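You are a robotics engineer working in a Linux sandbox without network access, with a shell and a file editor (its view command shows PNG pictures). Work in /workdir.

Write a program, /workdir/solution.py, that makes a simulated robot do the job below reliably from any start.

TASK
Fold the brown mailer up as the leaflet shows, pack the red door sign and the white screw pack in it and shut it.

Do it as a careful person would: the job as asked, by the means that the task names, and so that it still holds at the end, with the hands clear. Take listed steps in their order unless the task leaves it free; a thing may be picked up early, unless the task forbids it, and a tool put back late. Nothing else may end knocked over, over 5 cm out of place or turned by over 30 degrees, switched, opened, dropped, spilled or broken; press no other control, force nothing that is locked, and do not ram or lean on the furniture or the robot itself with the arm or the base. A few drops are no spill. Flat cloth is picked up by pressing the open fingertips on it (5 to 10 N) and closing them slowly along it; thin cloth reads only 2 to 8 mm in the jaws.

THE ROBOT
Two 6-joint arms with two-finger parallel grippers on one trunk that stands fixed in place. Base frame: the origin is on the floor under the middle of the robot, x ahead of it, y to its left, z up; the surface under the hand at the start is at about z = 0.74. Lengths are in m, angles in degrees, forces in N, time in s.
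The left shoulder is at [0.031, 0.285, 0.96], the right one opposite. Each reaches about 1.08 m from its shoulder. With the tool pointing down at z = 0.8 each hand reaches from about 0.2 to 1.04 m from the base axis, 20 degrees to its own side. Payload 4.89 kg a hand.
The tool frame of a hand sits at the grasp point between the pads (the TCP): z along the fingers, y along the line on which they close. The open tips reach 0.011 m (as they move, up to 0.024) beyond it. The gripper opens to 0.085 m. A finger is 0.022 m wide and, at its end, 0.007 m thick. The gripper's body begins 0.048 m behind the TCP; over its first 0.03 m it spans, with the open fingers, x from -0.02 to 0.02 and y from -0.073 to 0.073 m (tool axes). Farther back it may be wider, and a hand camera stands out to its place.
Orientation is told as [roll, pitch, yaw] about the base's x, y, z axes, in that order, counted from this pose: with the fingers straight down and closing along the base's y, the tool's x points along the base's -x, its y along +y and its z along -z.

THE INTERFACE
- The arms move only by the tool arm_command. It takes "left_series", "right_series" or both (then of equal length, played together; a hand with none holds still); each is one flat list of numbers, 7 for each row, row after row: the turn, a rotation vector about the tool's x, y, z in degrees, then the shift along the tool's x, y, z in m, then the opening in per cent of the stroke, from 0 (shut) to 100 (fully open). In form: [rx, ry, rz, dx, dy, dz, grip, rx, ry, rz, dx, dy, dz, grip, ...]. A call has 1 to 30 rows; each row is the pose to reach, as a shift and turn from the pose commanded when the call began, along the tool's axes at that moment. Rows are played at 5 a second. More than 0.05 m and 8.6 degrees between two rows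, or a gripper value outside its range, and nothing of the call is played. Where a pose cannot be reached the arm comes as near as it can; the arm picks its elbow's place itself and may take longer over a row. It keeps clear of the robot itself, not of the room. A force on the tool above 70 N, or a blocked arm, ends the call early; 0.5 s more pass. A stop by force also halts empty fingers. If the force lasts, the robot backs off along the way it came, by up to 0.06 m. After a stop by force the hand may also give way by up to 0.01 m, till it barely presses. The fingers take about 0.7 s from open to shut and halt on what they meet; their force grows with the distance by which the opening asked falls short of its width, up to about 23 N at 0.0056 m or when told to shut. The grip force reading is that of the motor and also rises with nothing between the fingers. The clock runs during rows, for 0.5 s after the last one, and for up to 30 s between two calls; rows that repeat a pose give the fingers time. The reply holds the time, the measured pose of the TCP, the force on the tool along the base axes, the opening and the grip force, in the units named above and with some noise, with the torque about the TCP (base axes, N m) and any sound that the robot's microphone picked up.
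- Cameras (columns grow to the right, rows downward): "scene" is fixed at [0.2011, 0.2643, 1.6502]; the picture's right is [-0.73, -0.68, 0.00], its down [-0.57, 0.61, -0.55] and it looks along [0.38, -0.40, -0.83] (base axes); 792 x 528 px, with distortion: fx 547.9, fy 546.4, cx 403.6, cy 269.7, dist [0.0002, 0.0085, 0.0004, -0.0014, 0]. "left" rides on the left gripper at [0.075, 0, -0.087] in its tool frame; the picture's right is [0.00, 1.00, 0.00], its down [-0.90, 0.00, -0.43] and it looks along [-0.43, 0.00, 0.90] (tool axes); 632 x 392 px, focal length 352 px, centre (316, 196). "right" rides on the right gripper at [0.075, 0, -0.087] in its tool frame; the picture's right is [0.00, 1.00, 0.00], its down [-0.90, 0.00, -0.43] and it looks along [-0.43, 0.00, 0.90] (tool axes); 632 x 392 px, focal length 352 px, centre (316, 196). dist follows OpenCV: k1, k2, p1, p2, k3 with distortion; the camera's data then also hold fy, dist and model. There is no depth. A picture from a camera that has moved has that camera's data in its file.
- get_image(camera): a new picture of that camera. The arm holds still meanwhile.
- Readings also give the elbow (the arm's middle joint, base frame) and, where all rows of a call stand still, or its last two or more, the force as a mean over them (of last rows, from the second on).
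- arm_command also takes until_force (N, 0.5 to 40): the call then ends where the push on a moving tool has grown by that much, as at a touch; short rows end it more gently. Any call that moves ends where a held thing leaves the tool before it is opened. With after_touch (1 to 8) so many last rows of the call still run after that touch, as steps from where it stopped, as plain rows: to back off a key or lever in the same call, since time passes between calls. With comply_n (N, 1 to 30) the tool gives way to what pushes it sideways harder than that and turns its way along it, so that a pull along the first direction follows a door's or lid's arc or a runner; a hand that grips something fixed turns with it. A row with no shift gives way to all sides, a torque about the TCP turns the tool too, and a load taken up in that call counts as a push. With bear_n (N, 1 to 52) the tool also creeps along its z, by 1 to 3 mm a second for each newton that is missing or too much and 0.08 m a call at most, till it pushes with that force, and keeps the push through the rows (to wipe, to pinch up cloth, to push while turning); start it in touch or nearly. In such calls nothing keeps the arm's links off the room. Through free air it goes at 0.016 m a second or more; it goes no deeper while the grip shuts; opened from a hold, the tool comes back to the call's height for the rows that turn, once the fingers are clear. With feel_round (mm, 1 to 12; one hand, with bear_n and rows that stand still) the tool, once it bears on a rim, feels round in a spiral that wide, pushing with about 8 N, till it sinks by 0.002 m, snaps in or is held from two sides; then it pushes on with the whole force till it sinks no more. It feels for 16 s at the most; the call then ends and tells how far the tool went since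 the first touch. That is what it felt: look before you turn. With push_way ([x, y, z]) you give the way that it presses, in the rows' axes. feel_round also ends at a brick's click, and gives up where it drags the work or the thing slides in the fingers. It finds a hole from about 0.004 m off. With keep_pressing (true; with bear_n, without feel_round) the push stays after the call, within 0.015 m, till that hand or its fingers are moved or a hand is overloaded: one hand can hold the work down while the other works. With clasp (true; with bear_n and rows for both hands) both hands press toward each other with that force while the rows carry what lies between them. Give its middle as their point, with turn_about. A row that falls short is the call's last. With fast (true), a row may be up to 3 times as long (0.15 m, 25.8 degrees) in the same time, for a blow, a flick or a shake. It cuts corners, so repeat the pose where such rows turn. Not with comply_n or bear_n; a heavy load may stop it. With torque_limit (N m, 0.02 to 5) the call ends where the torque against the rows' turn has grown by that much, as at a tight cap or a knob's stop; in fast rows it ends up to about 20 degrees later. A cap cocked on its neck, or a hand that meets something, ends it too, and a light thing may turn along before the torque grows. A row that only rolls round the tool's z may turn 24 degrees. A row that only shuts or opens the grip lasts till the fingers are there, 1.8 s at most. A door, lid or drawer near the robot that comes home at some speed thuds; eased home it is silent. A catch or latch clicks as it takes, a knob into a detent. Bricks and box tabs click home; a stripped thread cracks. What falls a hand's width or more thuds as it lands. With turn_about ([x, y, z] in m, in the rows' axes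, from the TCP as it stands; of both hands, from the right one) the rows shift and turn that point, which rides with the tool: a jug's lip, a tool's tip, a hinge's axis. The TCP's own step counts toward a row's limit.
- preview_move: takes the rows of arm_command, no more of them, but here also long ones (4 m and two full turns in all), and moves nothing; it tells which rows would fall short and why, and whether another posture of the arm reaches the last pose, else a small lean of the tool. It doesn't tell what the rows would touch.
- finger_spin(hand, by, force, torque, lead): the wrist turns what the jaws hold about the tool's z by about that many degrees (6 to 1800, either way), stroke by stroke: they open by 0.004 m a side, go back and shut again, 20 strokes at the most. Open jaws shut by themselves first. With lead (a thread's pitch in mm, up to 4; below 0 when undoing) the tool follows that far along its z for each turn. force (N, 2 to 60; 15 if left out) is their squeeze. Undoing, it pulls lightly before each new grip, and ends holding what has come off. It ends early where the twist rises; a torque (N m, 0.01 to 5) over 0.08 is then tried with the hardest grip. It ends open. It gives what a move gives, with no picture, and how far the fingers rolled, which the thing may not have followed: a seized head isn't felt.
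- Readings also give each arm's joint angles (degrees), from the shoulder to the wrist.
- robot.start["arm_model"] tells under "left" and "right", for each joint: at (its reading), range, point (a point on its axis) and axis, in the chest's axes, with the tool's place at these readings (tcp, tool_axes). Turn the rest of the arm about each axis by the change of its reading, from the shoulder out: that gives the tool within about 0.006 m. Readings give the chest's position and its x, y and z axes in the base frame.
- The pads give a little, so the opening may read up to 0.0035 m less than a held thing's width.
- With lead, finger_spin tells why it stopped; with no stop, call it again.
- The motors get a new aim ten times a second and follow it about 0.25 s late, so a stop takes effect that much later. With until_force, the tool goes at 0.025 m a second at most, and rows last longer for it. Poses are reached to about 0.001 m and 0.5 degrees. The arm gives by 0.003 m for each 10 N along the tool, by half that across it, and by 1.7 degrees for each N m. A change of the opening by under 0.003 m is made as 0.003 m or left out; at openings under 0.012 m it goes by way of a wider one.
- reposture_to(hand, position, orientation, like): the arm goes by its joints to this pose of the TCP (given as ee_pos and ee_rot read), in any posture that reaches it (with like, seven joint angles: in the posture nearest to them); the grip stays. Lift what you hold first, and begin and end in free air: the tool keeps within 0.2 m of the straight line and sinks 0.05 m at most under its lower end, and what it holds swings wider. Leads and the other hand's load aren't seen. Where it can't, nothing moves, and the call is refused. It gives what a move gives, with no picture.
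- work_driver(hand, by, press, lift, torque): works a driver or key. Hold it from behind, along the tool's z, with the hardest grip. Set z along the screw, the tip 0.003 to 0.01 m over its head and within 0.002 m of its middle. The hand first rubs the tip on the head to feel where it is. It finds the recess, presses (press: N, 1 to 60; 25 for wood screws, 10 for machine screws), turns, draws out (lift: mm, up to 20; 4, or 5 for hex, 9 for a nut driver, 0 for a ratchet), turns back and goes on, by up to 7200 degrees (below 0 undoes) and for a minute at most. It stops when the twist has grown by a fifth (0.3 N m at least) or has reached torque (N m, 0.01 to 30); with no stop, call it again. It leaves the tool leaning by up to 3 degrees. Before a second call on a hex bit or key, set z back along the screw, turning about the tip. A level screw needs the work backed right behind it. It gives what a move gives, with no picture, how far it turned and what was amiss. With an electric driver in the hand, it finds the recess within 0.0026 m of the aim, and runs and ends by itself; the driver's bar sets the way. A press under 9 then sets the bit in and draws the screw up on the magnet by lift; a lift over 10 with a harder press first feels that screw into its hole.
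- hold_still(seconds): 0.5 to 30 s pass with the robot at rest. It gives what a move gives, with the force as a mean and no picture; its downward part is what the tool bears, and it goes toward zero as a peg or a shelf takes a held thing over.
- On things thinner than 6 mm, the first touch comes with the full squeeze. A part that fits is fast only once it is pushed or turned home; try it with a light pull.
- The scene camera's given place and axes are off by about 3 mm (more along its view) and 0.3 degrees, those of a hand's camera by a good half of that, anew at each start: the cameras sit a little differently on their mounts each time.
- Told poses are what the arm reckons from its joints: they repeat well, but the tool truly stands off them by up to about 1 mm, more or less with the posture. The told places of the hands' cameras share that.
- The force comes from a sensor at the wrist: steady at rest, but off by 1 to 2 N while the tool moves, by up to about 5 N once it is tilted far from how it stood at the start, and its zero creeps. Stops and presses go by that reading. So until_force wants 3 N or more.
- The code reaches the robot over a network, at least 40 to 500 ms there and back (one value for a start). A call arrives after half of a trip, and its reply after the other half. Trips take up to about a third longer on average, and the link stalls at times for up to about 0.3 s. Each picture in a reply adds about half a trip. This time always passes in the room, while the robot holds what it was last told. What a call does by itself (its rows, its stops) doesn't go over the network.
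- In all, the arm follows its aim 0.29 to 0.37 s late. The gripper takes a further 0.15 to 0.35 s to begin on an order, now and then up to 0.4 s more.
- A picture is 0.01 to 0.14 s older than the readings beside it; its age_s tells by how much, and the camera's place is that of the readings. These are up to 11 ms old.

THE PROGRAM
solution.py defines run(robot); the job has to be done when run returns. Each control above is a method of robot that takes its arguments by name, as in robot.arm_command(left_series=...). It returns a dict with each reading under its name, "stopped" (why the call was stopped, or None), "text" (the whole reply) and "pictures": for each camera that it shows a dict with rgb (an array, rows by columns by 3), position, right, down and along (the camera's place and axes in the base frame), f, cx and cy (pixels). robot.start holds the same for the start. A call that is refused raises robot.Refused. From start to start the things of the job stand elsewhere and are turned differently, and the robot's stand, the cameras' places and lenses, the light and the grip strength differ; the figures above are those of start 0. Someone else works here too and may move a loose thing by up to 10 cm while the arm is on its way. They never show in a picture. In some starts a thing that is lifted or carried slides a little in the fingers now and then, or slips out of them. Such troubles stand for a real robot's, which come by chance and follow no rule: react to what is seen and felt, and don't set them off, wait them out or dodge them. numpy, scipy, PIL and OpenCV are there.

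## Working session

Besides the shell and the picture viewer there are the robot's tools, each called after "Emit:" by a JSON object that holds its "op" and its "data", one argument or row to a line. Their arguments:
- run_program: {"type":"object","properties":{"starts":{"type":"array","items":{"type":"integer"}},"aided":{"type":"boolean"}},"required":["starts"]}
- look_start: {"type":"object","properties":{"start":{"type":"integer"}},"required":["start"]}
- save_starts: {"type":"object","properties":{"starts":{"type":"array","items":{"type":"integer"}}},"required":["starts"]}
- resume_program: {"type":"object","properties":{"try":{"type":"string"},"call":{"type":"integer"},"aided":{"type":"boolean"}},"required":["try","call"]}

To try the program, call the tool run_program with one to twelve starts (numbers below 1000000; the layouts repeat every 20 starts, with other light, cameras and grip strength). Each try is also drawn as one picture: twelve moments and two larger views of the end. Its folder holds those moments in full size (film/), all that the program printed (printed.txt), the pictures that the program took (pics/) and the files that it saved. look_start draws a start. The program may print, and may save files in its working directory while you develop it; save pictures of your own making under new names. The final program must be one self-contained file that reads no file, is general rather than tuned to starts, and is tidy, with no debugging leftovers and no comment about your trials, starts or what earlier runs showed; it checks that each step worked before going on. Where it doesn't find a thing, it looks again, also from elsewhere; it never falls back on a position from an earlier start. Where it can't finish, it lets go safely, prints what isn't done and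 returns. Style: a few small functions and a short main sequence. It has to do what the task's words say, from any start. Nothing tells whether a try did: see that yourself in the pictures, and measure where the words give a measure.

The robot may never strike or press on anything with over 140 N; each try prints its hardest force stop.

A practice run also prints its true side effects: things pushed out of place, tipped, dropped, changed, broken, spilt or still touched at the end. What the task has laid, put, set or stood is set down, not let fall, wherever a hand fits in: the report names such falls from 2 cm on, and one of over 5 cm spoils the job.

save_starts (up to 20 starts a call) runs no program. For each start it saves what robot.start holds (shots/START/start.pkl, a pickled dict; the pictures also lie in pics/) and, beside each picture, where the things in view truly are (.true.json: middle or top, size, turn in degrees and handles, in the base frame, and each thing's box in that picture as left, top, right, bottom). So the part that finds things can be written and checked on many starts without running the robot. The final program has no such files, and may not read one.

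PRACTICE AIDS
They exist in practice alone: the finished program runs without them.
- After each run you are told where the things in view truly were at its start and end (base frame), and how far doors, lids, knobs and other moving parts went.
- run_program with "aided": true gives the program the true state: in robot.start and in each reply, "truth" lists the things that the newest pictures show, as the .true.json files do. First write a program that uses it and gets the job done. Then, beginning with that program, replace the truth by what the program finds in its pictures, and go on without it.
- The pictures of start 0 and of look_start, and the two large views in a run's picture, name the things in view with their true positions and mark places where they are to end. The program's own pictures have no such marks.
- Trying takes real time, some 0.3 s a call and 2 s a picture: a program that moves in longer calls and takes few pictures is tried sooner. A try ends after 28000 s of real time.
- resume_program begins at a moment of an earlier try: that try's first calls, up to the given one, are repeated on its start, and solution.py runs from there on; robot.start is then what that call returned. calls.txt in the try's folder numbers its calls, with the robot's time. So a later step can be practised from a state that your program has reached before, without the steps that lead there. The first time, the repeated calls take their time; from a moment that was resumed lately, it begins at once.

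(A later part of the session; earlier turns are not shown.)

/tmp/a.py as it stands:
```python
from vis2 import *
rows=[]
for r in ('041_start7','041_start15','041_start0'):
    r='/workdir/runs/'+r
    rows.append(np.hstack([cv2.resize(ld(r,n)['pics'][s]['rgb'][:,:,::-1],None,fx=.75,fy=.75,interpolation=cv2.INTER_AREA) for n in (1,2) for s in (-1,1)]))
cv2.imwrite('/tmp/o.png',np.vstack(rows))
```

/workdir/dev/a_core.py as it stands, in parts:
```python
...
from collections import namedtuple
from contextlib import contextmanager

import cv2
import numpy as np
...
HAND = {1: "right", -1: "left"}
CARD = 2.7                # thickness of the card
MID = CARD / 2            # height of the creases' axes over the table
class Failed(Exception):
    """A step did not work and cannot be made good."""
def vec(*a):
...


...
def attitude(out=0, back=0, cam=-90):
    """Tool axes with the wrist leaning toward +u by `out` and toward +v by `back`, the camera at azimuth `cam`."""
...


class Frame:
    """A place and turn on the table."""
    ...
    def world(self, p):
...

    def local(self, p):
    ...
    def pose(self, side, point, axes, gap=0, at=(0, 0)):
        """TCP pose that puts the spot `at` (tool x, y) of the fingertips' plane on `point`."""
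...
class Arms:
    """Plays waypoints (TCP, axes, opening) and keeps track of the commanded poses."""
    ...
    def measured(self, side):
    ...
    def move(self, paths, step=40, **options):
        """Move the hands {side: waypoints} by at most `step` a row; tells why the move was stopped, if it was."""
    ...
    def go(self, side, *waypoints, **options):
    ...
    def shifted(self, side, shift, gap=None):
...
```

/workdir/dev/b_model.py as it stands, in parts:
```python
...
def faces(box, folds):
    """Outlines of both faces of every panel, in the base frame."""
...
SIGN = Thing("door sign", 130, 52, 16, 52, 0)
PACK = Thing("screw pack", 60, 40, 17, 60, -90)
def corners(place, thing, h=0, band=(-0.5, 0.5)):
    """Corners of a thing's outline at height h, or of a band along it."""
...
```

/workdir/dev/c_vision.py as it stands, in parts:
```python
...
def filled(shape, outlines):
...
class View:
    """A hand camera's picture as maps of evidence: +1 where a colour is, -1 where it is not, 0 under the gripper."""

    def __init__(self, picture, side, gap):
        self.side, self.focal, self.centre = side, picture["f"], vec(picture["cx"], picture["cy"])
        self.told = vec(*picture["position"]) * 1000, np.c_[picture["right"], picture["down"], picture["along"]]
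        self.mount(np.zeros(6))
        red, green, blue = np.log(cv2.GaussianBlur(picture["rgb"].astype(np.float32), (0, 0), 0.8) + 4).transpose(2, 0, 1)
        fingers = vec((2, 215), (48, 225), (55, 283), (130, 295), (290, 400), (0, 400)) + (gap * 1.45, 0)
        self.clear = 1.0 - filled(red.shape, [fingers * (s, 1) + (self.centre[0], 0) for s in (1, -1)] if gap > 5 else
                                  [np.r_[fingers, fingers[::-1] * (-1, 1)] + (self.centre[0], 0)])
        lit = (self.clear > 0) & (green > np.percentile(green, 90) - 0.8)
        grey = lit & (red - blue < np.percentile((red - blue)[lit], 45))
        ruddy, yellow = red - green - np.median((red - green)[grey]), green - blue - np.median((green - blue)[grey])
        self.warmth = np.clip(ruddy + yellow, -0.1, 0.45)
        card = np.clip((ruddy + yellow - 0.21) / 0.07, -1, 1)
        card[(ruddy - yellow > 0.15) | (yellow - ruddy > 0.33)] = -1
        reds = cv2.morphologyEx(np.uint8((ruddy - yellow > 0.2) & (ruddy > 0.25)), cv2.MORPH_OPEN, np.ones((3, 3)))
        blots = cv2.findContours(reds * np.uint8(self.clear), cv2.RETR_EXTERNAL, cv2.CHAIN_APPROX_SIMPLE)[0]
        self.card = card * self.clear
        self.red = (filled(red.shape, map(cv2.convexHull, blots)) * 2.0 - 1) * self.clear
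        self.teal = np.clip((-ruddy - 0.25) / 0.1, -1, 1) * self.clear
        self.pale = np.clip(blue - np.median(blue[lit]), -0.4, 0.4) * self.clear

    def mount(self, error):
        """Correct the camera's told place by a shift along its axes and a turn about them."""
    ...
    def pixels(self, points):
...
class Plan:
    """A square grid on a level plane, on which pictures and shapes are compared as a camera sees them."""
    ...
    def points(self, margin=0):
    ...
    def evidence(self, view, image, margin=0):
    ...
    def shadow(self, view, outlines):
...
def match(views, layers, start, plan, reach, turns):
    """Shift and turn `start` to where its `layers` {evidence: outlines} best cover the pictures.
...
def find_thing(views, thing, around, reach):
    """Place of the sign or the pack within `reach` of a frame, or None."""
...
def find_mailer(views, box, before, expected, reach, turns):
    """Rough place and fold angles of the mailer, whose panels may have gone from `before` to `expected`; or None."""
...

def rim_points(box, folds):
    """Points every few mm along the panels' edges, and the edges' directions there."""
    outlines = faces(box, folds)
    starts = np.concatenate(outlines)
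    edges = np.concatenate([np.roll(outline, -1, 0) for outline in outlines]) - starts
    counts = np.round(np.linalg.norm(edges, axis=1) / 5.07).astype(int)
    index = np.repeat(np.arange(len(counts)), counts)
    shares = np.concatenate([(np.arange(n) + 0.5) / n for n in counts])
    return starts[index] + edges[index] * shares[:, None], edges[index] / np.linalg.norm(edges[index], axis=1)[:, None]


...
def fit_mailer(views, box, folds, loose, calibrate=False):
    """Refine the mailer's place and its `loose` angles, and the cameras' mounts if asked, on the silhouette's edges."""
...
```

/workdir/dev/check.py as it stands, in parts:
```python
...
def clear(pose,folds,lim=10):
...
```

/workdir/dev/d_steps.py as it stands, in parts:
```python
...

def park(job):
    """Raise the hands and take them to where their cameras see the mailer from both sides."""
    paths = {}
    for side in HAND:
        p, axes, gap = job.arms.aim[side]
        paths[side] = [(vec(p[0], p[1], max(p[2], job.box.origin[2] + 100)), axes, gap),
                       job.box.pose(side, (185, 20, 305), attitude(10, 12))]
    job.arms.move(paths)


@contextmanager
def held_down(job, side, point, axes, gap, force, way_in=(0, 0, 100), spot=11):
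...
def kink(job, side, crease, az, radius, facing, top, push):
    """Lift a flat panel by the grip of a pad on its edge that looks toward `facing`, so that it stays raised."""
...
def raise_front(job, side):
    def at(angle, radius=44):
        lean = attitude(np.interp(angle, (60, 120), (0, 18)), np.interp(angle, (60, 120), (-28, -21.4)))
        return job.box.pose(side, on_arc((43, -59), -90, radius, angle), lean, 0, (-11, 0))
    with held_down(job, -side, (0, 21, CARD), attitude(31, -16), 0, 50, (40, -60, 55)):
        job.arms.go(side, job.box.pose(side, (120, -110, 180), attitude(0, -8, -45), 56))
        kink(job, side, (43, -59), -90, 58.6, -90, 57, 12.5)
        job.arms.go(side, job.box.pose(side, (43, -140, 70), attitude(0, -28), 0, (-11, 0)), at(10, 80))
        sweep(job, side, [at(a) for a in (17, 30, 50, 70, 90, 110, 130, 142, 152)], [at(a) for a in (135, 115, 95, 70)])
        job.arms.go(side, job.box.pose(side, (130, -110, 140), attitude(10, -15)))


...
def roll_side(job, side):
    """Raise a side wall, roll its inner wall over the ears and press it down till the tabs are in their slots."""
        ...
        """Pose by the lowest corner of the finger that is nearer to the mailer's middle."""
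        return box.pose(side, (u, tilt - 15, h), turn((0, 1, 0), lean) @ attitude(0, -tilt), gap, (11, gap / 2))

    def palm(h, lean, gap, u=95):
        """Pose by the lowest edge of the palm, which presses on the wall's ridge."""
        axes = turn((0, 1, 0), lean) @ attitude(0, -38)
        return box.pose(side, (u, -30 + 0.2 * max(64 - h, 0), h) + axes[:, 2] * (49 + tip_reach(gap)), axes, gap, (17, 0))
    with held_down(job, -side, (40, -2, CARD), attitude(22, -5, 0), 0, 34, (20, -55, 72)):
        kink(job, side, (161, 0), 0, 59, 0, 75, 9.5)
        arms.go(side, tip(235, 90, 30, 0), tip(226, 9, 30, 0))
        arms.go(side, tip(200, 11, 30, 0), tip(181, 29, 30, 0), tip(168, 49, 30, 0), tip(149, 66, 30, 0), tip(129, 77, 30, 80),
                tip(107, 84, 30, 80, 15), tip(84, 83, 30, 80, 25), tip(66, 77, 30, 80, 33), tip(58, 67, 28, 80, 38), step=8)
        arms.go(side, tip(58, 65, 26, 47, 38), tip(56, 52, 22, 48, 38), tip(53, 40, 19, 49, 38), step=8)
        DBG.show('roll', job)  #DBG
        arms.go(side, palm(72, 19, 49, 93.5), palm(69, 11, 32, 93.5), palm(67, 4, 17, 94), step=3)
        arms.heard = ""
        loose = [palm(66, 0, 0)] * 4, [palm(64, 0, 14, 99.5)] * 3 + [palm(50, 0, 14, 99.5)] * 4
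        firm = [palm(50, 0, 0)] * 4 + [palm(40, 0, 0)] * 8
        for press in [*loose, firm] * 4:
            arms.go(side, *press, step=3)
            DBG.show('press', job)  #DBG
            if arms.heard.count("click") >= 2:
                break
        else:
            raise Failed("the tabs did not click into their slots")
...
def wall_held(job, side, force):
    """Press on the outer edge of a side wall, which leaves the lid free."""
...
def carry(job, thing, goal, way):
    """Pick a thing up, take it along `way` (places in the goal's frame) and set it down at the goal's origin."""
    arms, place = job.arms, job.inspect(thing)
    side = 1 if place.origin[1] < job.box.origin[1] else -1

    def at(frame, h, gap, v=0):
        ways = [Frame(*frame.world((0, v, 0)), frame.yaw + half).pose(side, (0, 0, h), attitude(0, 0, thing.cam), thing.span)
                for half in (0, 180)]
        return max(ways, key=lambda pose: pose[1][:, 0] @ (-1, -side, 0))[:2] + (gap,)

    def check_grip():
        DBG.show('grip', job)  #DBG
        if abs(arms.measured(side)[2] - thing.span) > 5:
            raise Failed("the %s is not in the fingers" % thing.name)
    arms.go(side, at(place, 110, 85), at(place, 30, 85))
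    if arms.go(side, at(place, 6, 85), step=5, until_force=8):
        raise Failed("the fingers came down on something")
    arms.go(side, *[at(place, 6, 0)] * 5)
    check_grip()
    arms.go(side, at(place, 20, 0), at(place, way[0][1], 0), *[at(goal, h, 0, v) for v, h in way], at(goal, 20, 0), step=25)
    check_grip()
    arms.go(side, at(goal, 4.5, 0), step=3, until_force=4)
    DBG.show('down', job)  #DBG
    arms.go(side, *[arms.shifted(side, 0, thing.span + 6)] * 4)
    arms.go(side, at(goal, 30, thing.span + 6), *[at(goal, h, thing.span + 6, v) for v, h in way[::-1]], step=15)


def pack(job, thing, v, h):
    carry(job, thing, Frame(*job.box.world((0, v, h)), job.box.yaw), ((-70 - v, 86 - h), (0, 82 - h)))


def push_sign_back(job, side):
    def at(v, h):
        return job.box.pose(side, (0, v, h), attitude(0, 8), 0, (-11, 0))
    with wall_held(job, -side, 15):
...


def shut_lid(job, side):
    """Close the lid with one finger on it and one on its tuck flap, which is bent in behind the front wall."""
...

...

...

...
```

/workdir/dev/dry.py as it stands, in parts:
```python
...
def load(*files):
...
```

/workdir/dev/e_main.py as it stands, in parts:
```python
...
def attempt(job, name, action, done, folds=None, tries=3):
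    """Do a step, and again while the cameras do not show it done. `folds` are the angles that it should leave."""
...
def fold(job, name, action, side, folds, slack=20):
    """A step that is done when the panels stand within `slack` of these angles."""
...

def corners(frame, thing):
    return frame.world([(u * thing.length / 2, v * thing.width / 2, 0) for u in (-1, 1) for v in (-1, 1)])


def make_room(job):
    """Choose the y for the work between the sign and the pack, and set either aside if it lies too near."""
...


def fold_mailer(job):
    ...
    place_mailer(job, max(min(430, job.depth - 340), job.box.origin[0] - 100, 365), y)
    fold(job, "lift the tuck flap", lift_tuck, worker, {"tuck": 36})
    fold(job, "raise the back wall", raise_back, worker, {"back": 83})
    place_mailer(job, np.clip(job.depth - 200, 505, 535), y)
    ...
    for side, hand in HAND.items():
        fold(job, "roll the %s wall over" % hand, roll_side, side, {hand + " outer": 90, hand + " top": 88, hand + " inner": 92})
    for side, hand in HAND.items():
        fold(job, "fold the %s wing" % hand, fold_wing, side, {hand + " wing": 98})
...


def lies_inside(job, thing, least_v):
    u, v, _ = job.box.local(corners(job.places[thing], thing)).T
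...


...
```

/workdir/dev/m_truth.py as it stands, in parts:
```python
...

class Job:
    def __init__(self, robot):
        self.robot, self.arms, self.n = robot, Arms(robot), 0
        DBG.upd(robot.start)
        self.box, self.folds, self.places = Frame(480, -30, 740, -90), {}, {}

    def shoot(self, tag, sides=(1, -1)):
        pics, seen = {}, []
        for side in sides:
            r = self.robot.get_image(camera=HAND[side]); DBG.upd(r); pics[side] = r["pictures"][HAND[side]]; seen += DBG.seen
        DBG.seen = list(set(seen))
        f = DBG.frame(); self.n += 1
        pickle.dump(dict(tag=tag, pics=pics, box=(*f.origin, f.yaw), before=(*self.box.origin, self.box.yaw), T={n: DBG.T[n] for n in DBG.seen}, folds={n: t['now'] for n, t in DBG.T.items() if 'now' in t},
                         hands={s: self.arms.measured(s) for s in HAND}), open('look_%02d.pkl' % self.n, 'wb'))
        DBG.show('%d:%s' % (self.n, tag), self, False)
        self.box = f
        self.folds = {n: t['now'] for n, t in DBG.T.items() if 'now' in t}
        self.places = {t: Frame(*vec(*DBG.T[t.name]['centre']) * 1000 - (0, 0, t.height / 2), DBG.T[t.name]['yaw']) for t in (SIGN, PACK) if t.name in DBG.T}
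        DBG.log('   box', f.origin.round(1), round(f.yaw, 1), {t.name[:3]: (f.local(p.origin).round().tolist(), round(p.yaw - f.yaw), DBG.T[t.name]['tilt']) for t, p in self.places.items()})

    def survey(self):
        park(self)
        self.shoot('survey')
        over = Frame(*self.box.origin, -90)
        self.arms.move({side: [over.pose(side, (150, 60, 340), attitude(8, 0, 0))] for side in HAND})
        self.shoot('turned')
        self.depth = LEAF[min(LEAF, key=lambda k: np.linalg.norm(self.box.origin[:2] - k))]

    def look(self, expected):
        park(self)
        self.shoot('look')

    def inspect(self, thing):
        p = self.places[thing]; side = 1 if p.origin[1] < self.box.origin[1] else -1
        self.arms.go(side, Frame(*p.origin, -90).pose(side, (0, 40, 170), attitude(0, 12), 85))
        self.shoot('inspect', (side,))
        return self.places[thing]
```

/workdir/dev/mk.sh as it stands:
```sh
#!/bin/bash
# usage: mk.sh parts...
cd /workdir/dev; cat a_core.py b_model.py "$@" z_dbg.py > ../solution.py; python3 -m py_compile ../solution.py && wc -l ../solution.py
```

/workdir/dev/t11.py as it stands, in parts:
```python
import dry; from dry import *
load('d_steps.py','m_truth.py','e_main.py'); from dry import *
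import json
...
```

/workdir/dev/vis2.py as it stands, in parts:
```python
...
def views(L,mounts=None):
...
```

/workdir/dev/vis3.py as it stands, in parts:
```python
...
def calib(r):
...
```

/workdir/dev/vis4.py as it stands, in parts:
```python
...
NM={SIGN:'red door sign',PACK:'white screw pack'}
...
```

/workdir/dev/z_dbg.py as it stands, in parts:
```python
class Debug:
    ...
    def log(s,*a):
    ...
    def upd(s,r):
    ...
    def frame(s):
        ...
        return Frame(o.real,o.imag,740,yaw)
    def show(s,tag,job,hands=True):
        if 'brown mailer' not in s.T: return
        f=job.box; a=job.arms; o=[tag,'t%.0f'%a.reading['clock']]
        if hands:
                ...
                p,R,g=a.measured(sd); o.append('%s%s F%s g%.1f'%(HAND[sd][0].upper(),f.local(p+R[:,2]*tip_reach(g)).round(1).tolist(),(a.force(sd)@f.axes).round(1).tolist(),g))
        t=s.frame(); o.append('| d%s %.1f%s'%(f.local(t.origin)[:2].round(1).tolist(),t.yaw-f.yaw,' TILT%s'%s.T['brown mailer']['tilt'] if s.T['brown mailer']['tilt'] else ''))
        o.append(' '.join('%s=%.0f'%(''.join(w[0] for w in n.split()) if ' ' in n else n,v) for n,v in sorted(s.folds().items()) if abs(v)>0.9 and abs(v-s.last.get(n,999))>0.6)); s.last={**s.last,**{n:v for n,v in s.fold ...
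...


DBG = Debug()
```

View /tmp/o.png

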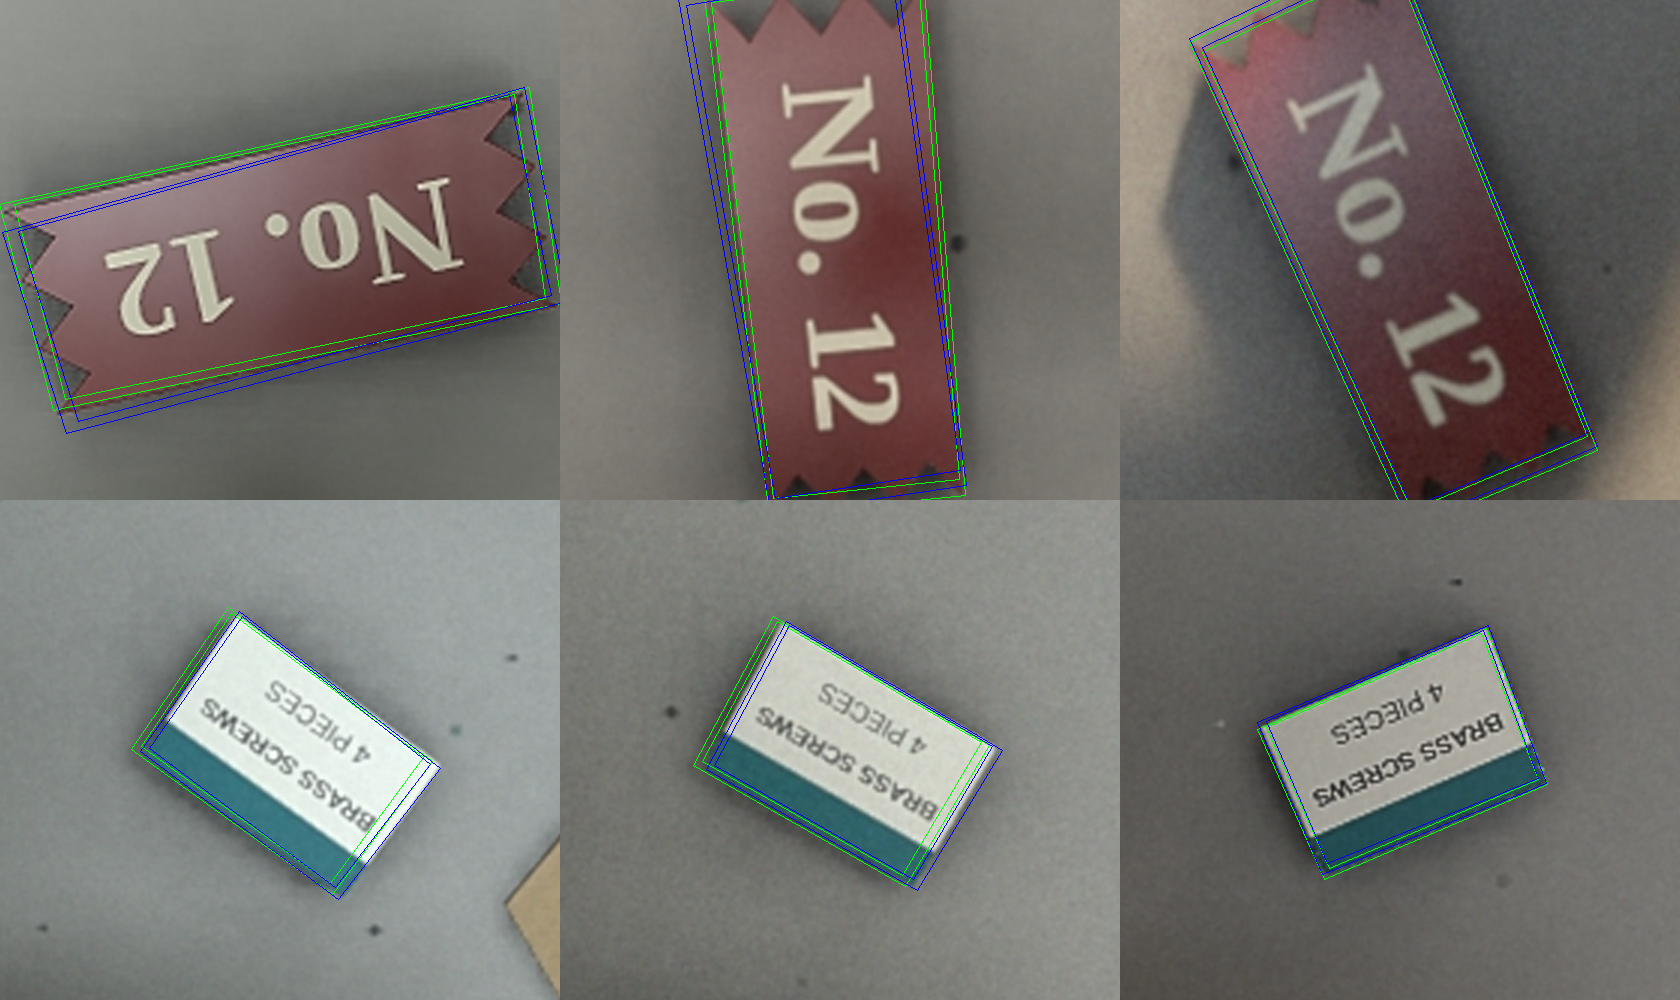

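```bash
cd /workdir/dev; cp /tmp/a.py tmp_a.py; python3 tmp_a.py && echo ok
```

```text
ok
```

View /tmp/o.png

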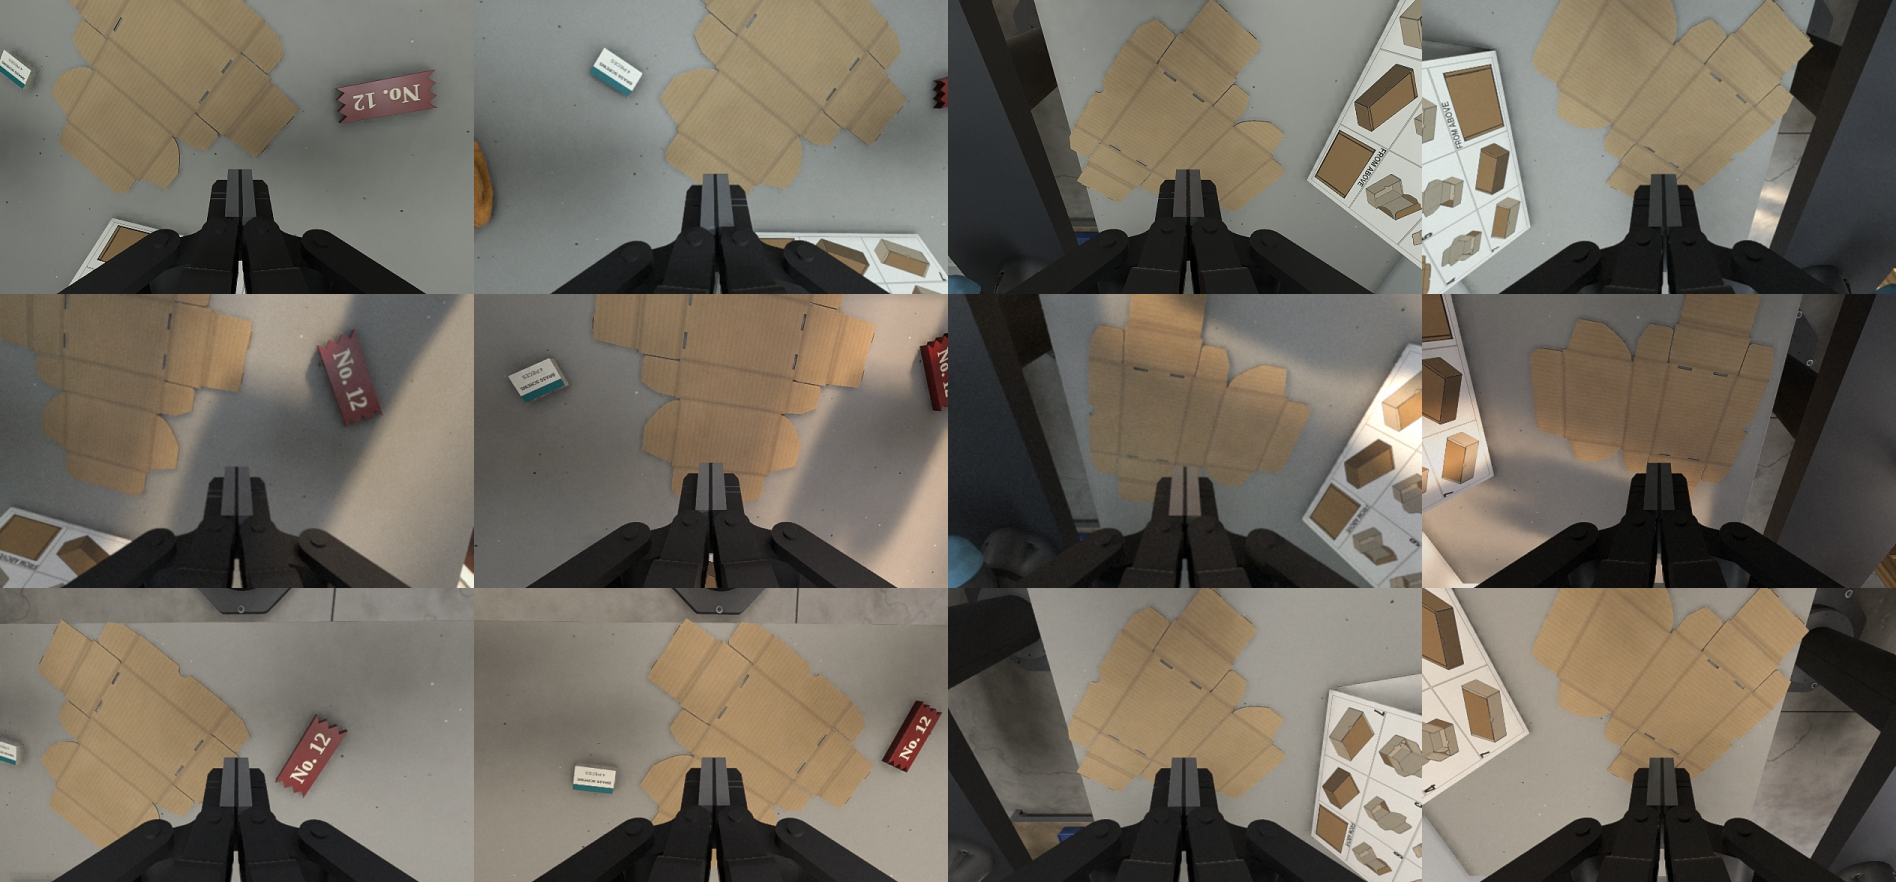

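```bash
cd /workdir/dev; cat > tmp_a.py <<'E'
from vis4 import *
import json,os
def chroma(pic,v):
    red, green, blue = np.log(cv2.GaussianBlur(pic["rgb"].astype(np.float32), (0, 0), 0.8) + 4).transpose(2, 0, 1)
    lit = (v.clear > 0) & (green > np.percentile(green, 90) - 0.8)
    grey = lit & (red - blue < np.percentile((red - blue)[lit], 45))
    return red - green - np.median((red - green)[grey]), green - blue - np.median((green - blue)[grey])
for r in sorted(glob.glob('/workdir/runs/041*')):
    m=calib(r)[2]; T=[];S=[];C=[];B=[]
    for f in sorted(glob.glob(r+'/look*')):
        L=pickle.load(open(f,'rb'))
        for v,pic in zip(views(L,m),L['pics'].values()):
            ru,ye=chroma(pic,v); B.append(np.percentile(ru[(v.clear>0)&(pic['rgb'][:,:,1]>40)],.05))
            for thing in (SIGN,PACK):
                t=L['T'].get(NM[thing])
                if not t or abs(t['centre'][1])<.17: continue
                fr=Frame(t['centre'][0]*1000,t['centre'][1]*1000,740,t['yaw'])
                px=v.pixels(corners(fr,thing,16,(-.45,-.3) if thing is PACK else (-.45,.45))*.85+.15*fr.world((0,-15*(thing is PACK),16)))
                if px.min()<0 or px[:,0].max()>630 or px[:,1].max()>390: continue
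                k=filled(ru.shape,[px])>0
                if v.clear[k].min()<1: continue
                if thing is PACK: T.append(np.median(ru[k]))
                else: S.append(np.percentile((ru-ye)[k],[25,50]))
    print(r[-7:],'teal %.2f..%.2f'%(min(T),max(T)),'sign p25,p50 min %.2f %.2f'%tuple(np.min(S,0)))
E
python3 tmp_a.py
```

```text
_start0 teal -0.01..-0.00 sign p25,p50 min 0.25 0.39
start11 teal -0.00..0.02 sign p25,p50 min 0.26 0.35
start14 teal -0.00..0.00 sign p25,p50 min 0.23 0.33
start15 teal -0.01..0.00 sign p25,p50 min 0.21 0.32
start19 teal -0.00..0.00 sign p25,p50 min 0.22 0.29
_start7 teal -0.00..0.02 sign p25,p50 min 0.23 0.31
```

```bash
cd /workdir/dev; sed -i 's/(-.45,-.3) if thing/(.3,.45) if thing/; s/0,-15\*/0,15*/' tmp_a.py; python3 tmp_a.py; cat > tmp_b.py <<'E'
from vis4 import *
r='/workdir/runs/041_start15'; m=calib(r)[2]; L=ld(r,1); V=views(L,m)
print(L['T'][NM[PACK]])
import inspect
def layers(place): return {"teal": [corners(place, PACK, 17, (-0.5, -0.25))],"pale": [corners(place, PACK, 17, (-0.25, 0.5))]}
for a,reach in((Frame(520,0,740,0),520),(Frame(451,-409,740,0),60)):
    s,p,sh=match(V,layers,a,Plan(a.origin+(0,0,17),4,10),reach,range(0,360,10)); print(s,p.origin,p.yaw,sh)
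cv2.imwrite('/tmp/o.png',np.vstack([np.hstack([v.teal*127+127,v.pale*300+127]) for v in V]))
E
python3 tmp_b.py
```

```text
_start0 teal -0.85..-0.64 sign p25,p50 min 0.25 0.39
start11 teal -0.95..-0.69 sign p25,p50 min 0.26 0.35
start14 teal -0.92..-0.68 sign p25,p50 min 0.23 0.33
start15 teal -0.90..-0.68 sign p25,p50 min 0.21 0.32
start19 teal -0.97..-0.71 sign p25,p50 min 0.22 0.29
_start7 teal -0.99..-0.61 sign p25,p50 min 0.23 0.31
{'name': 'white screw pack', 'centre': [0.451, -0.409, 0.748], 'size': [0.06, 0.04, 0.017], 'yaw': -67.0, 'tilt': 0, 'foot_top_z': [0.74, 0.757]}
52.8224983215332 [336.  92. 740.] 280 0.0
54.287879943847656 [ 451. -409.  740.] 110 0.47736207[ WARN:0@5.910] global loadsave.cpp:1063 imwrite_ Unsupported depth image for selected encoder is fallbacked to CV_8U.
```

```bash
cd /workdir/dev; sed -i 's/np.uint8((ruddy - yellow > 0.2) & (ruddy > 0.25))/np.uint8((ruddy - yellow > 0.15) \& (ruddy > 0.15))/; s/np.clip(blue - np.median(blue\[lit\]), -0.4, 0.4)/np.clip(blue - np.median(blue[lit]), -0.3, 0.3) \/ 2/' c_vision.py; python3 vis4.py 041_start7 041_start15 041_start14 041_start19 | cut -c1-80
```

```text
/workdir/runs/041_start7
1 survey                          [-2.   0.4  1. ]     [-1.4  0.2 -1. ]     3.4s
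2 turned                          None(True)           None(True)           3.1s
3 inspect  set the white screw pa None(True)           [-2.2 -0.4 -1. ]     1.4s
4 look     set the white screw pa [-3.1 -0.4  1. ]     [ 1.  2. -1.]        2.8s
18 inspect  pack the door sign     [-0.8  1.2  0. ]     None(True)           1.4
19 look     pack the door sign     [-1.   0.2 -1. ]     [1. 2. 0.]           2.5
20 look     push the door sign bac [-0.9  1.1  1. ]     [1. 2. 0.]           2.7
21 inspect  pack the screw pack    None(True)           [1. 2. 0.]           1.4
22 look     pack the screw pack    [-2.   0.2  1. ]     [-0.9  1.1 -2. ]     2.7
/workdir/runs/041_start15
1 survey                          [-0.4 -0.9  1. ]     [-1.3 -0.5 -1. ]     2.8s
2 turned                          None(True)           None(False)          2.5s
17 inspect  pack the door sign     [0. 0. 1.]           None(True)           1.2
18 look     pack the door sign     [-1.2 -1.9 -1. ]     [-2.2 -0.1 -1. ]     2.7
19 look     push the door sign bac [-0.1 -1.   0. ]     [-1.3 -0.5 -1. ]     2.7
20 inspect  pack the screw pack    None(True)           [-0.4 -0.9 -1. ]     1.2
21 look     pack the screw pack    [-0.1 -1.   0. ]     [-0.1 -1.  -1. ]     2.4
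/workdir/runs/041_start14
1 survey                          [ 0.9 -1.1  0. ]     [-3.2  0.1  1. ]     2.8s
2 turned                          None(True)           None(True)           2.7s
16 inspect  pack the door sign     [-0.3 -3.   3. ]     None(True)           1.5
17 look     pack the door sign     [-0.8  1.1 -1. ]     [-4.1  0.4 -1. ]     3.3
18 look     push the door sign bac [-0.9  1.1  0. ]     [-4.1  0.4  1. ]     3.5
19 inspect  pack the screw pack    None(True)           [-1.9  0.7  1. ]     1.8
20 look     pack the screw pack    [-3.   0.4  0. ]     [-0.9  1.1  1. ]     4.7
/workdir/runs/041_start19
1 survey                          [-2.2  0.3  0. ]     [-1.7 -1.   1. ]     3.9s
2 turned                          None(True)           None(True)           6.8s
3 inspect  set the red door sign  [0. 0. 0.]           None(True)           3.6s
4 look     set the red door sign  [-2.  1.  0.]        [-2.2 -0.2  1. ]     4.5s
17 inspect  pack the door sign     [-1.  1.  0.]        None(True)           3.9
18 look     pack the door sign     [ 0.2  1.  -1. ]     [-2.2 -0.2  1. ]     4.2
19 look     push the door sign bac [-0.7  1.2  0. ]     [-3.1 -0.7  1. ]     4.2
20 inspect  pack the screw pack    None(True)           [-2.2 -0.2  1. ]     2.0
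21 look     pack the screw pack    [-0.7  1.2  0. ]     [-2.6 -1.5  0. ]     3.9
22 inspect  pack the screw pack    None(True)           [-0.9 -0.5  0. ]     2.0
23 look     pack the screw pack    [-0.7  1.2  0. ]     [-1.   0.2  0. ]     5.9
```

```bash
cd /workdir/dev; python3 - <<'E'
import json,glob
for s in range(20):
    T={}
    for f in glob.glob(f'/workdir/shots/{s}/pics/*.true.json'):
        for t in json.load(open(f))['things']:
            if 'now' not in t and 'inside' not in t['name']: T[t['name']]=t
    print(s,'; '.join('%s %s'%(n.split()[-1] if n in('brown mailer','red door sign','white screw pack','mailer leaflet') else n,[int(1000*a) for a in t.get('centre',t.get('top'))[:2]]+[t.get('yaw')]) for n,t in sorted(T.items())))
E
```

```text
0 mailer [547, -54, -127.0]; sign [582, 224, 154.0]; pack [614, -355, -103.0]
1 mailer [466, -37, -136.0]; leaflet [879, -185, -72.0]; sign [542, 272, -4.0]; pack [502, -352, -97.0]
2 mailer [431, 129, -91.0]; sign [552, 435, 73.0]; pack [508, -239, -94.0]
3 mailer [486, -84, -88.0]; orange t-shirt [647, -690, None]; sign [502, 289, 66.0]; pack [503, -363, -127.0]
4 mailer [560, 63, -64.0]; sign [586, 369, 134.0]; pack [591, -281, -63.0]
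5 mailer [555, -154, -67.0]; orange t-shirt [747, -740, None]; sign [582, 217, -175.0]; pack [609, -422, -75.0]
6 mailer [456, -108, -104.0]; orange t-shirt [647, -690, None]; sign [478, 334, -125.0]; pack [494, -406, -86.0]
7 mailer [392, -8, -128.0]; leaflet [836, 51, -98.0]; orange t-shirt [597, -590, None]; sign [466, 317, -78.0]; pack [433, -301, -126.0]
8 mailer [446, -136, -68.0]; sign [429, 245, 18.0]; pack [438, -395, -105.0]
9 mailer [492, -97, -66.0]; sign [506, 252, -46.0]; pack [542, -384, -107.0]
10 mailer [466, -31, -62.0]; orange t-shirt [697, -640, None]; sign [600, 328, 112.0]; pack [581, -335, -86.0]
11 mailer [541, -8, -139.0]; sign [551, 286, 137.0]; pack [565, -359, -81.0]
12 mailer [460, -28, -112.0]; sign [495, 401, 50.0]; pack [530, -288, -61.0]
13 mailer [388, -50, -49.0]; sign [448, 252, 172.0]; pack [492, -394, -89.0]
14 mailer [446, 34, -32.0]; leaflet [899, -17, -78.0]; sign [483, 395, 6.0]; pack [547, -236, -70.0]
15 mailer [382, -105, -100.0]; sign [451, 269, 24.0]; pack [451, -409, -67.0]
16 mailer [481, -8, -102.0]; sign [483, 350, -62.0]; pack [547, -220, -97.0]
17 mailer [494, 92, -115.0]; sign [533, 383, 13.0]; pack [500, -236, -74.0]
18 mailer [502, -56, -79.0]; sign [586, 224, 40.0]; pack [566, -457, -104.0]
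19 mailer [490, -183, -73.0]; orange t-shirt [647, -740, None]; sign [493, 182, -110.0]; pack [522, -468, -121.0]
```

```bash
cd /workdir/dev; python3 - <<'E'
import re
s=open('a_core.py').read()
s=s.replace('CARD = 2.7                # thickness of the card','TABLE = 740               # height of the table\nCARD = 2.7                # thickness of the card')
open('a_core.py','w').write(s)

s=open('c_vision.py').read()
s=s.replace('def __init__(self, picture, side, gap):','def __init__(self, picture, side, gap, error):').replace('self.mount(np.zeros(6))','self.mount(error)')
s=s.replace('np.clip((-ruddy - 0.25) / 0.1, -1, 1)','np.clip((np.minimum(yellow + 0.2, 0) - ruddy - 0.25) / 0.1, -1, 1)')
s=s.replace('''def rim_points(box, folds):''','''def free_depth(views, box):
    """How far ahead the table is free: up to the leaflet, which is known by its brown drawings."""
    plan = Plan(box.origin + (360, 0, 0), 4, 60)
    drawn = sum(ndimage.binary_opening(plan.evidence(view, view.card) > 0.5, np.ones((3, 3)))
                & ~ndimage.binary_dilation(plan.shadow(view, faces(box, {})), iterations=4) for view in views)
    return plan.points()[drawn > 0, 0].min(initial=box.origin[0] + 420) - 25


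def rim_points(box, folds):''')
s+='''

class Job:
    """The arms, and what the hands' cameras have shown of the mailer, the sign and the pack."""

    def __init__(self, robot):
        self.robot, self.arms = robot, Arms(robot)
        self.box, self.folds, self.depth = Frame(480, 0, TABLE, -90), {}, None
        self.mounts, self.views, self.places = dict.fromkeys(HAND, np.zeros(6)), [], {}

    def view(self, side):
        reply = self.robot.get_image(camera=HAND[side])
        DBG.picture(reply, side, self)  #DBG
        return View(reply["pictures"][HAND[side]], side, self.arms.measured(side)[2], self.mounts[side])

    def views_over(self, middle, point=(185, 20, 305), axes=attitude(10, 12)):
        """Raise the hands, take them to both sides of a place on the table and take their pictures."""
        self.arms.move({side: [self.arms.shifted(side, vec(0, 0, max(TABLE + 100 - self.arms.aim[side][0][2], 0))),
                               *[Frame(*middle, -90).pose(side, point, axes)] * 3] for side in HAND})
        return [self.view(side) for side in HAND]

    def search(self, name, find):
        """What `find` makes of the latest pictures or, failing that, of pictures from elsewhere."""
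        elsewhere = (self.views_over((x, 0, TABLE), (u, 20, 305)) for x in (520, 420, 620) for u in (380, 185))
        for views in chain([self.views], elsewhere):
            found = find(views)
            if found:
                self.views = views
                return found
        raise Failed("the %s is nowhere to be seen" % name)

    def look(self, expected, reach=110, turns=range(-40, 41, 5)):
        """Measure the mailer's place and folds after a step that should have left the `expected` angles."""
        self.views, self.places = self.views_over(self.box.origin), {}
        box, folds = self.search("mailer", lambda views: find_mailer(views, self.box, self.folds, expected, reach, turns))
        loose = sorted({*expected, *(name for name in ("front", "back", "lid", "tuck") if name in folds)})
        self.box, self.folds, _ = fit_mailer(self.views, box, folds, loose)
        DBG.looked('look', self, loose)  #DBG

    def survey(self):
        """Find the flat mailer, true the cameras by seeing it from more sides, and see how much room there is."""
        self.look({}, 300, range(-180, 180, 5))
        first, turned = self.views, self.views_over(self.box.origin, (150, 60, 340), attitude(8, 0, 0))
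        DBG.extra(self)  #DBG
        self.look({})
        self.box, _, self.mounts = fit_mailer(self.views + turned, self.box, {}, [], calibrate=True)
        self.depth = free_depth(turned, self.box)
        DBG.looked('calibrated depth %.0f' % self.depth, self, [])  #DBG

    def place(self, thing):
        if thing not in self.places:
            self.places[thing] = self.search(thing.name, lambda views: find_thing(views, thing, self.box, 600))
            DBG.thing(self, thing, self.places[thing])  #DBG
        return self.places[thing]
'''
s=s.replace('first, turned = self.views, self.views_over','turned = self.views_over')
open('c_vision.py','w').write(s)
s=open('a_core.py').read()
s=s.replace('from contextlib import contextmanager\n','from contextlib import contextmanager\nfrom itertools import chain\n')
open('a_core.py','w').write(s)

s=open('d_steps.py').read()
a=s.index('def park(job):'); b=s.index('@contextmanager'); s=s[:a]+s[b:]
s=s.replace('''        job.arms.go(side, job.box.pose(side, (120, -110, 180), attitude(0, -8, -45), 56))
        kink(job, side, (43, -59), -90, 58.6, -90, 57, 12.5)
''','''        job.arms.go(side, job.box.pose(side, (120, -110, 180), attitude(0, -8, -45), 56))
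        if job.folds.get("front", 0) < 20:
            kink(job, side, (43, -59), -90, 58.6, -90, 57, 12.5)
''')
s=s.replace('''        kink(job, side, (161, 0), 0, 59, 0, 75, 9.5)
''','''        if job.folds.get(HAND[side] + " outer", 0) < 20:
            kink(job, side, (161, 0), 0, 59, 0, 75, 9.5)
''')
s=s.replace('''        arms.heard = ""\n''','')
s=s.replace('''arms, place = job.arms, job.inspect(thing)''','''arms, place = job.arms, job.place(thing)''')
a=s.index('    arms.go(side, at(place, 20, 0), at(place, way[0][1], 0)'); b=s.index('    arms.go(side, at(goal, 4.5, 0)')
s=s[:a]+'''    arms.go(side, at(place, 20, 0), at(place, way[0][1], 0), *[at(goal, h, 0, v) for v, h in way], step=25)
    check_grip()
    meant, along = Frame(*goal.world((0, 0, way[-1][1] - 6)), goal.yaw), arms.aim[side][1][:, 0]
    held = find_thing([job.view(side)], thing, meant, 40) or meant
    DBG.held(job, thing, meant, held, along)  #DBG
    goal = Frame(*goal.origin - along * (along @ (held.origin - meant.origin)), goal.yaw)
    arms.go(side, at(goal, way[-1][1], 0), at(goal, 20, 0), step=25)
'''+s[b:]
a=s.index('def push_sign_back'); b=s.index('def shut_lid')
s=s[:a]+'''def drag(job, thing, v):
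    """Press a fingertip on a thing that lies in the mailer and draw it to `v`."""
    start = job.box.local(job.place(thing).origin)
    side = 1 if start[0] > 10 else -1

    def at(point, h):
        return job.box.pose(side, (side * point[0], point[1], h), attitude(0, 8), 0, (-11, 0))
    with wall_held(job, -side, 20):
        job.arms.go(side, at(start, 100), at(start, 45))
        if not job.arms.go(side, at(start, 12), step=3, until_force=6):
            raise Failed("the %s was not felt" % thing.name)
        DBG.show('on it', job)  #DBG
        job.arms.go(side, job.arms.shifted(side, job.box.axes @ (vec(0, v, 0) - start)), step=4)
        DBG.show('drawn', job)  #DBG
        job.arms.go(side, at((0, v), 100), step=15)


'''+s[b:]
open('d_steps.py','w').write(s)

s=open('e_main.py').read()
a=s.index('def corners'); b=s.index('def make_room'); s=s[:a]+s[b:]
s=re.sub(r'job\.places\[(\w+)\]',r'job.place(\1)',s)
s=s.replace('job.box.origin[2]','TABLE')
s=s.replace('''{"back": 83})''','''{"back": 78, "lid": 10})''').replace('{"tuck": 36}','{"tuck": 30}')
s=s.replace('''        fold(job, "roll the %s wall over" % hand, roll_side, side, {hand + " outer": 90, hand + " top": 88, hand + " inner": 92})
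''','''        job.arms.heard = ""
        attempt(job, "lock the %s wall" % hand, lambda: roll_side(job, side), lambda: job.arms.heard.count("click") >= 2,
                {hand + " outer": 90, hand + " top": 88, hand + " inner": 92, "front": 89, "back": 89})
''')
a=s.index('def lies_inside')
s=s[:a]+'''def lies_within(job, thing, half_width, least_v):
    u, v, _ = job.box.local(corners(job.place(thing), thing)).T
    return np.abs(u).max() < half_width and least_v < v.min() and v.max() < 64


def pack(job, thing, set_at, draw_to, least_v):
    """Set a thing down in the mailer (at v, h) and, if need be, draw it clear of the flaps and of the next thing's place."""
    v, h = set_at
    attempt(job, "pack the " + thing.name,
            lambda: carry(job, thing, Frame(*job.box.world((0, v, h)), job.box.yaw), ((-70 - v, 86 - h), (0, 82 - h))),
            lambda: lies_within(job, thing, 95, -64), tries=5)
    attempt(job, "draw the %s to its place" % thing.name, lambda: drag(job, thing, draw_to),
            lambda: lies_within(job, thing, 84, least_v))


def run(robot):
    job = Job(robot)
    try:
        job.survey()
        fold_mailer(job)
        pack(job, SIGN, (1, 11), 30, -4)
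        pack(job, PACK, (-26, CARD), -22, -51)
        fold(job, "shut the lid", shut_lid, -1, {"lid": 90, "tuck": 90}, 6)
    except (Failed, robot.Refused) as trouble:
        print("Not done: %s." % trouble)
'''
open('e_main.py','w').write(s)
s=open('d_steps.py').read()
a=s.index('def pack(job'); b=s.index('def drag'); s=s[:a]+s[b:]
open('d_steps.py','w').write(s)

s=open('z_dbg.py').read()
s=s.replace('''    def show(s,tag,job,hands=True):
        if 'brown mailer' not in s.T: return
''','''    pics=[]; n=0; NM={'door sign':'red door sign','screw pack':'white screw pack'}; both=[]
    def picture(s,r,side,job):
        s.upd(r); s.pics.append((side,r['pictures'][HAND[side]],job.arms.measured(side)[2])); s.both=s.both+s.seen
    def save(s,tag,job):
        import pickle
        s.n+=1; s.seen=list(set(s.both)); f=s.frame() if 'brown mailer' in s.T else job.box
        pickle.dump(dict(tag=tag,pics=s.pics,box=(*f.origin,f.yaw),T=dict(s.T),est=(*job.box.origin,job.box.yaw),folds=job.folds,mounts=job.mounts,t=job.arms.reading['clock']),open('look_%02d.pkl'%s.n,'wb')); s.pics=[]; s.both=[]
    def extra(s,job):
        job.views_over(job.box.origin,(170,30,190),attitude(10,0,-45))
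    def looked(s,tag,job,loose):
        if s.pics: s.save(tag,job)
        s.show('%d:%s'%(s.n,tag),job,False)
        s.log('   box',job.box.origin[:2].round(1),round(job.box.yaw,1),' '.join('%s=%.0f'%(''.join(w[0] for w in n.split()) if ' ' in n else n,job.folds[n]) for n in loose))
    def thing(s,job,thing,p):
        t=s.T.get(s.NM[thing.name]); o=''
        if t: o='err %s tilt %s z %s'%((p.origin[:2]-vec(*t['centre'][:2])*1000).round(),t['tilt'],t['foot_top_z'])
        s.log('   ',thing.name,job.box.local(p.origin)[:2].round(),round(p.yaw-job.box.yaw),o)
    def held(s,job,thing,meant,held,along):
        s.save('held',job); t=s.T.get(s.NM[thing.name]); o=''
        if t: o='true %.1f tilt %s'%(along@(vec(*t['centre'])*1000-meant.origin),t['tilt'])
        s.log('%d:held'%s.n,held is not meant,'%.1f'%(along@(held.origin-meant.origin)),o)
    def show(s,tag,job,hands=True):
''')
s=s.replace('''        t=s.frame(); o.append(''','''        if 'brown mailer' not in s.T: return s.log(' '.join(o).replace(', ',','))
        t=s.frame(); o.append(''')
open('z_dbg.py','w').write(s)
E
cat e_main.py | sed -n 1,200p; ./mk.sh c_vision.py d_steps.py e_main.py
```

```text
# ---------------------------------------------------------------- the job

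def let_go(job):
    """Open the fingers a little and draw both hands back along their own axes."""
    arms = job.arms
    arms.move({side: [arms.shifted(side, 0, min(arms.measured(side)[2] + 15, 85))] * 3 for side in HAND})
    arms.move({side: [arms.shifted(side, -arms.aim[side][1][:, 2] * 70)] for side in HAND}, 15)


def attempt(job, name, action, done, folds=None, tries=3):
    """Do a step, and again while the cameras do not show it done. `folds` are the angles that it should leave."""
    for _ in range(tries):
        if done():
            return
        DBG.log('==', name)  #DBG
        try:
            action()
        except Failed as trouble:
            print("%s: %s" % (name, trouble))
            DBG.log('FAILED', trouble)  #DBG
            let_go(job)
        job.look(folds or {})
    if not done():
        raise Failed("could not " + name)


def fold(job, name, action, side, folds, slack=20):
    """A step that is done when the panels stand within `slack` of these angles."""
    attempt(job, name, lambda: action(job, side),
            lambda: all(abs(job.folds.get(panel, 0) - angle) < slack for panel, angle in folds.items()), folds)


def place_mailer(job, x, y):
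    goal = Frame(x, y, TABLE, -90)
    attempt(job, "set the mailer square", lambda: slide(job, goal),
            lambda: np.linalg.norm(job.box.origin - goal.origin) < 15 and abs(job.box.yaw - goal.yaw) < 4, tries=5)


def make_room(job):
    """Choose the y for the work between the sign and the pack, and set either aside if it lies too near."""
    right, left = sorted((SIGN, PACK), key=lambda thing: job.place(thing).origin[1])
    low, high = corners(job.place(right), right)[:, 1].max(), corners(job.place(left), left)[:, 1].min()
    y = np.clip(min((low + high) / 2, high - 262), -100, 80)
    for thing in (SIGN, PACK):
        x, old_y, z = job.place(thing).origin
        goal = Frame(x, y + np.sign(old_y - y) * 310, z, 0)
        attempt(job, "set the %s aside" % thing.name, lambda: carry(job, thing, goal, ((0, 25),)),
                lambda: np.abs(corners(job.place(thing), thing)[:, 1] - y).min() > 255)
    return y


def fold_mailer(job):
    y = make_room(job)
    worker = 1 if y < 0 else -1
    place_mailer(job, max(min(430, job.depth - 340), job.box.origin[0] - 100, 365), y)
    fold(job, "lift the tuck flap", lift_tuck, worker, {"tuck": 30})
    fold(job, "raise the back wall", raise_back, worker, {"back": 78, "lid": 10})
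    place_mailer(job, np.clip(job.depth - 200, 505, 535), y)
    fold(job, "raise the front wall", raise_front, worker, {"front": 85})
    for side, hand in HAND.items():
        fold(job, "fold the %s ears in" % hand, fold_ears, side, {hand + " front ear": 88, hand + " back ear": 88})
    for side, hand in HAND.items():
        job.arms.heard = ""
        attempt(job, "lock the %s wall" % hand, lambda: roll_side(job, side), lambda: job.arms.heard.count("click") >= 2,
                {hand + " outer": 90, hand + " top": 88, hand + " inner": 92, "front": 89, "back": 89})
    for side, hand in HAND.items():
        fold(job, "fold the %s wing" % hand, fold_wing, side, {hand + " wing": 98})
    fold(job, "fold the tuck flap", fold_tuck, -1, {"lid": -27, "tuck": 62})


def lies_within(job, thing, half_width, least_v):
    u, v, _ = job.box.local(corners(job.place(thing), thing)).T
    return np.abs(u).max() < half_width and least_v < v.min() and v.max() < 64


def pack(job, thing, set_at, draw_to, least_v):
    """Set a thing down in the mailer (at v, h) and, if need be, draw it clear of the flaps and of the next thing's place."""
    v, h = set_at
    attempt(job, "pack the " + thing.name,
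            lambda: carry(job, thing, Frame(*job.box.world((0, v, h)), job.box.yaw), ((-70 - v, 86 - h), (0, 82 - h))),
            lambda: lies_within(job, thing, 95, -64), tries=5)
    attempt(job, "draw the %s to its place" % thing.name, lambda: drag(job, thing, draw_to),
            lambda: lies_within(job, thing, 84, least_v))


def run(robot):
    job = Job(robot)
    try:
        job.survey()
        fold_mailer(job)
        pack(job, SIGN, (1, 11), 30, -4)
        pack(job, PACK, (-26, CARD), -22, -51)
        fold(job, "shut the lid", shut_lid, -1, {"lid": 90, "tuck": 90}, 6)
    except (Failed, robot.Refused) as trouble:
        print("Not done: %s." % trouble)
906 ../solution.py
```

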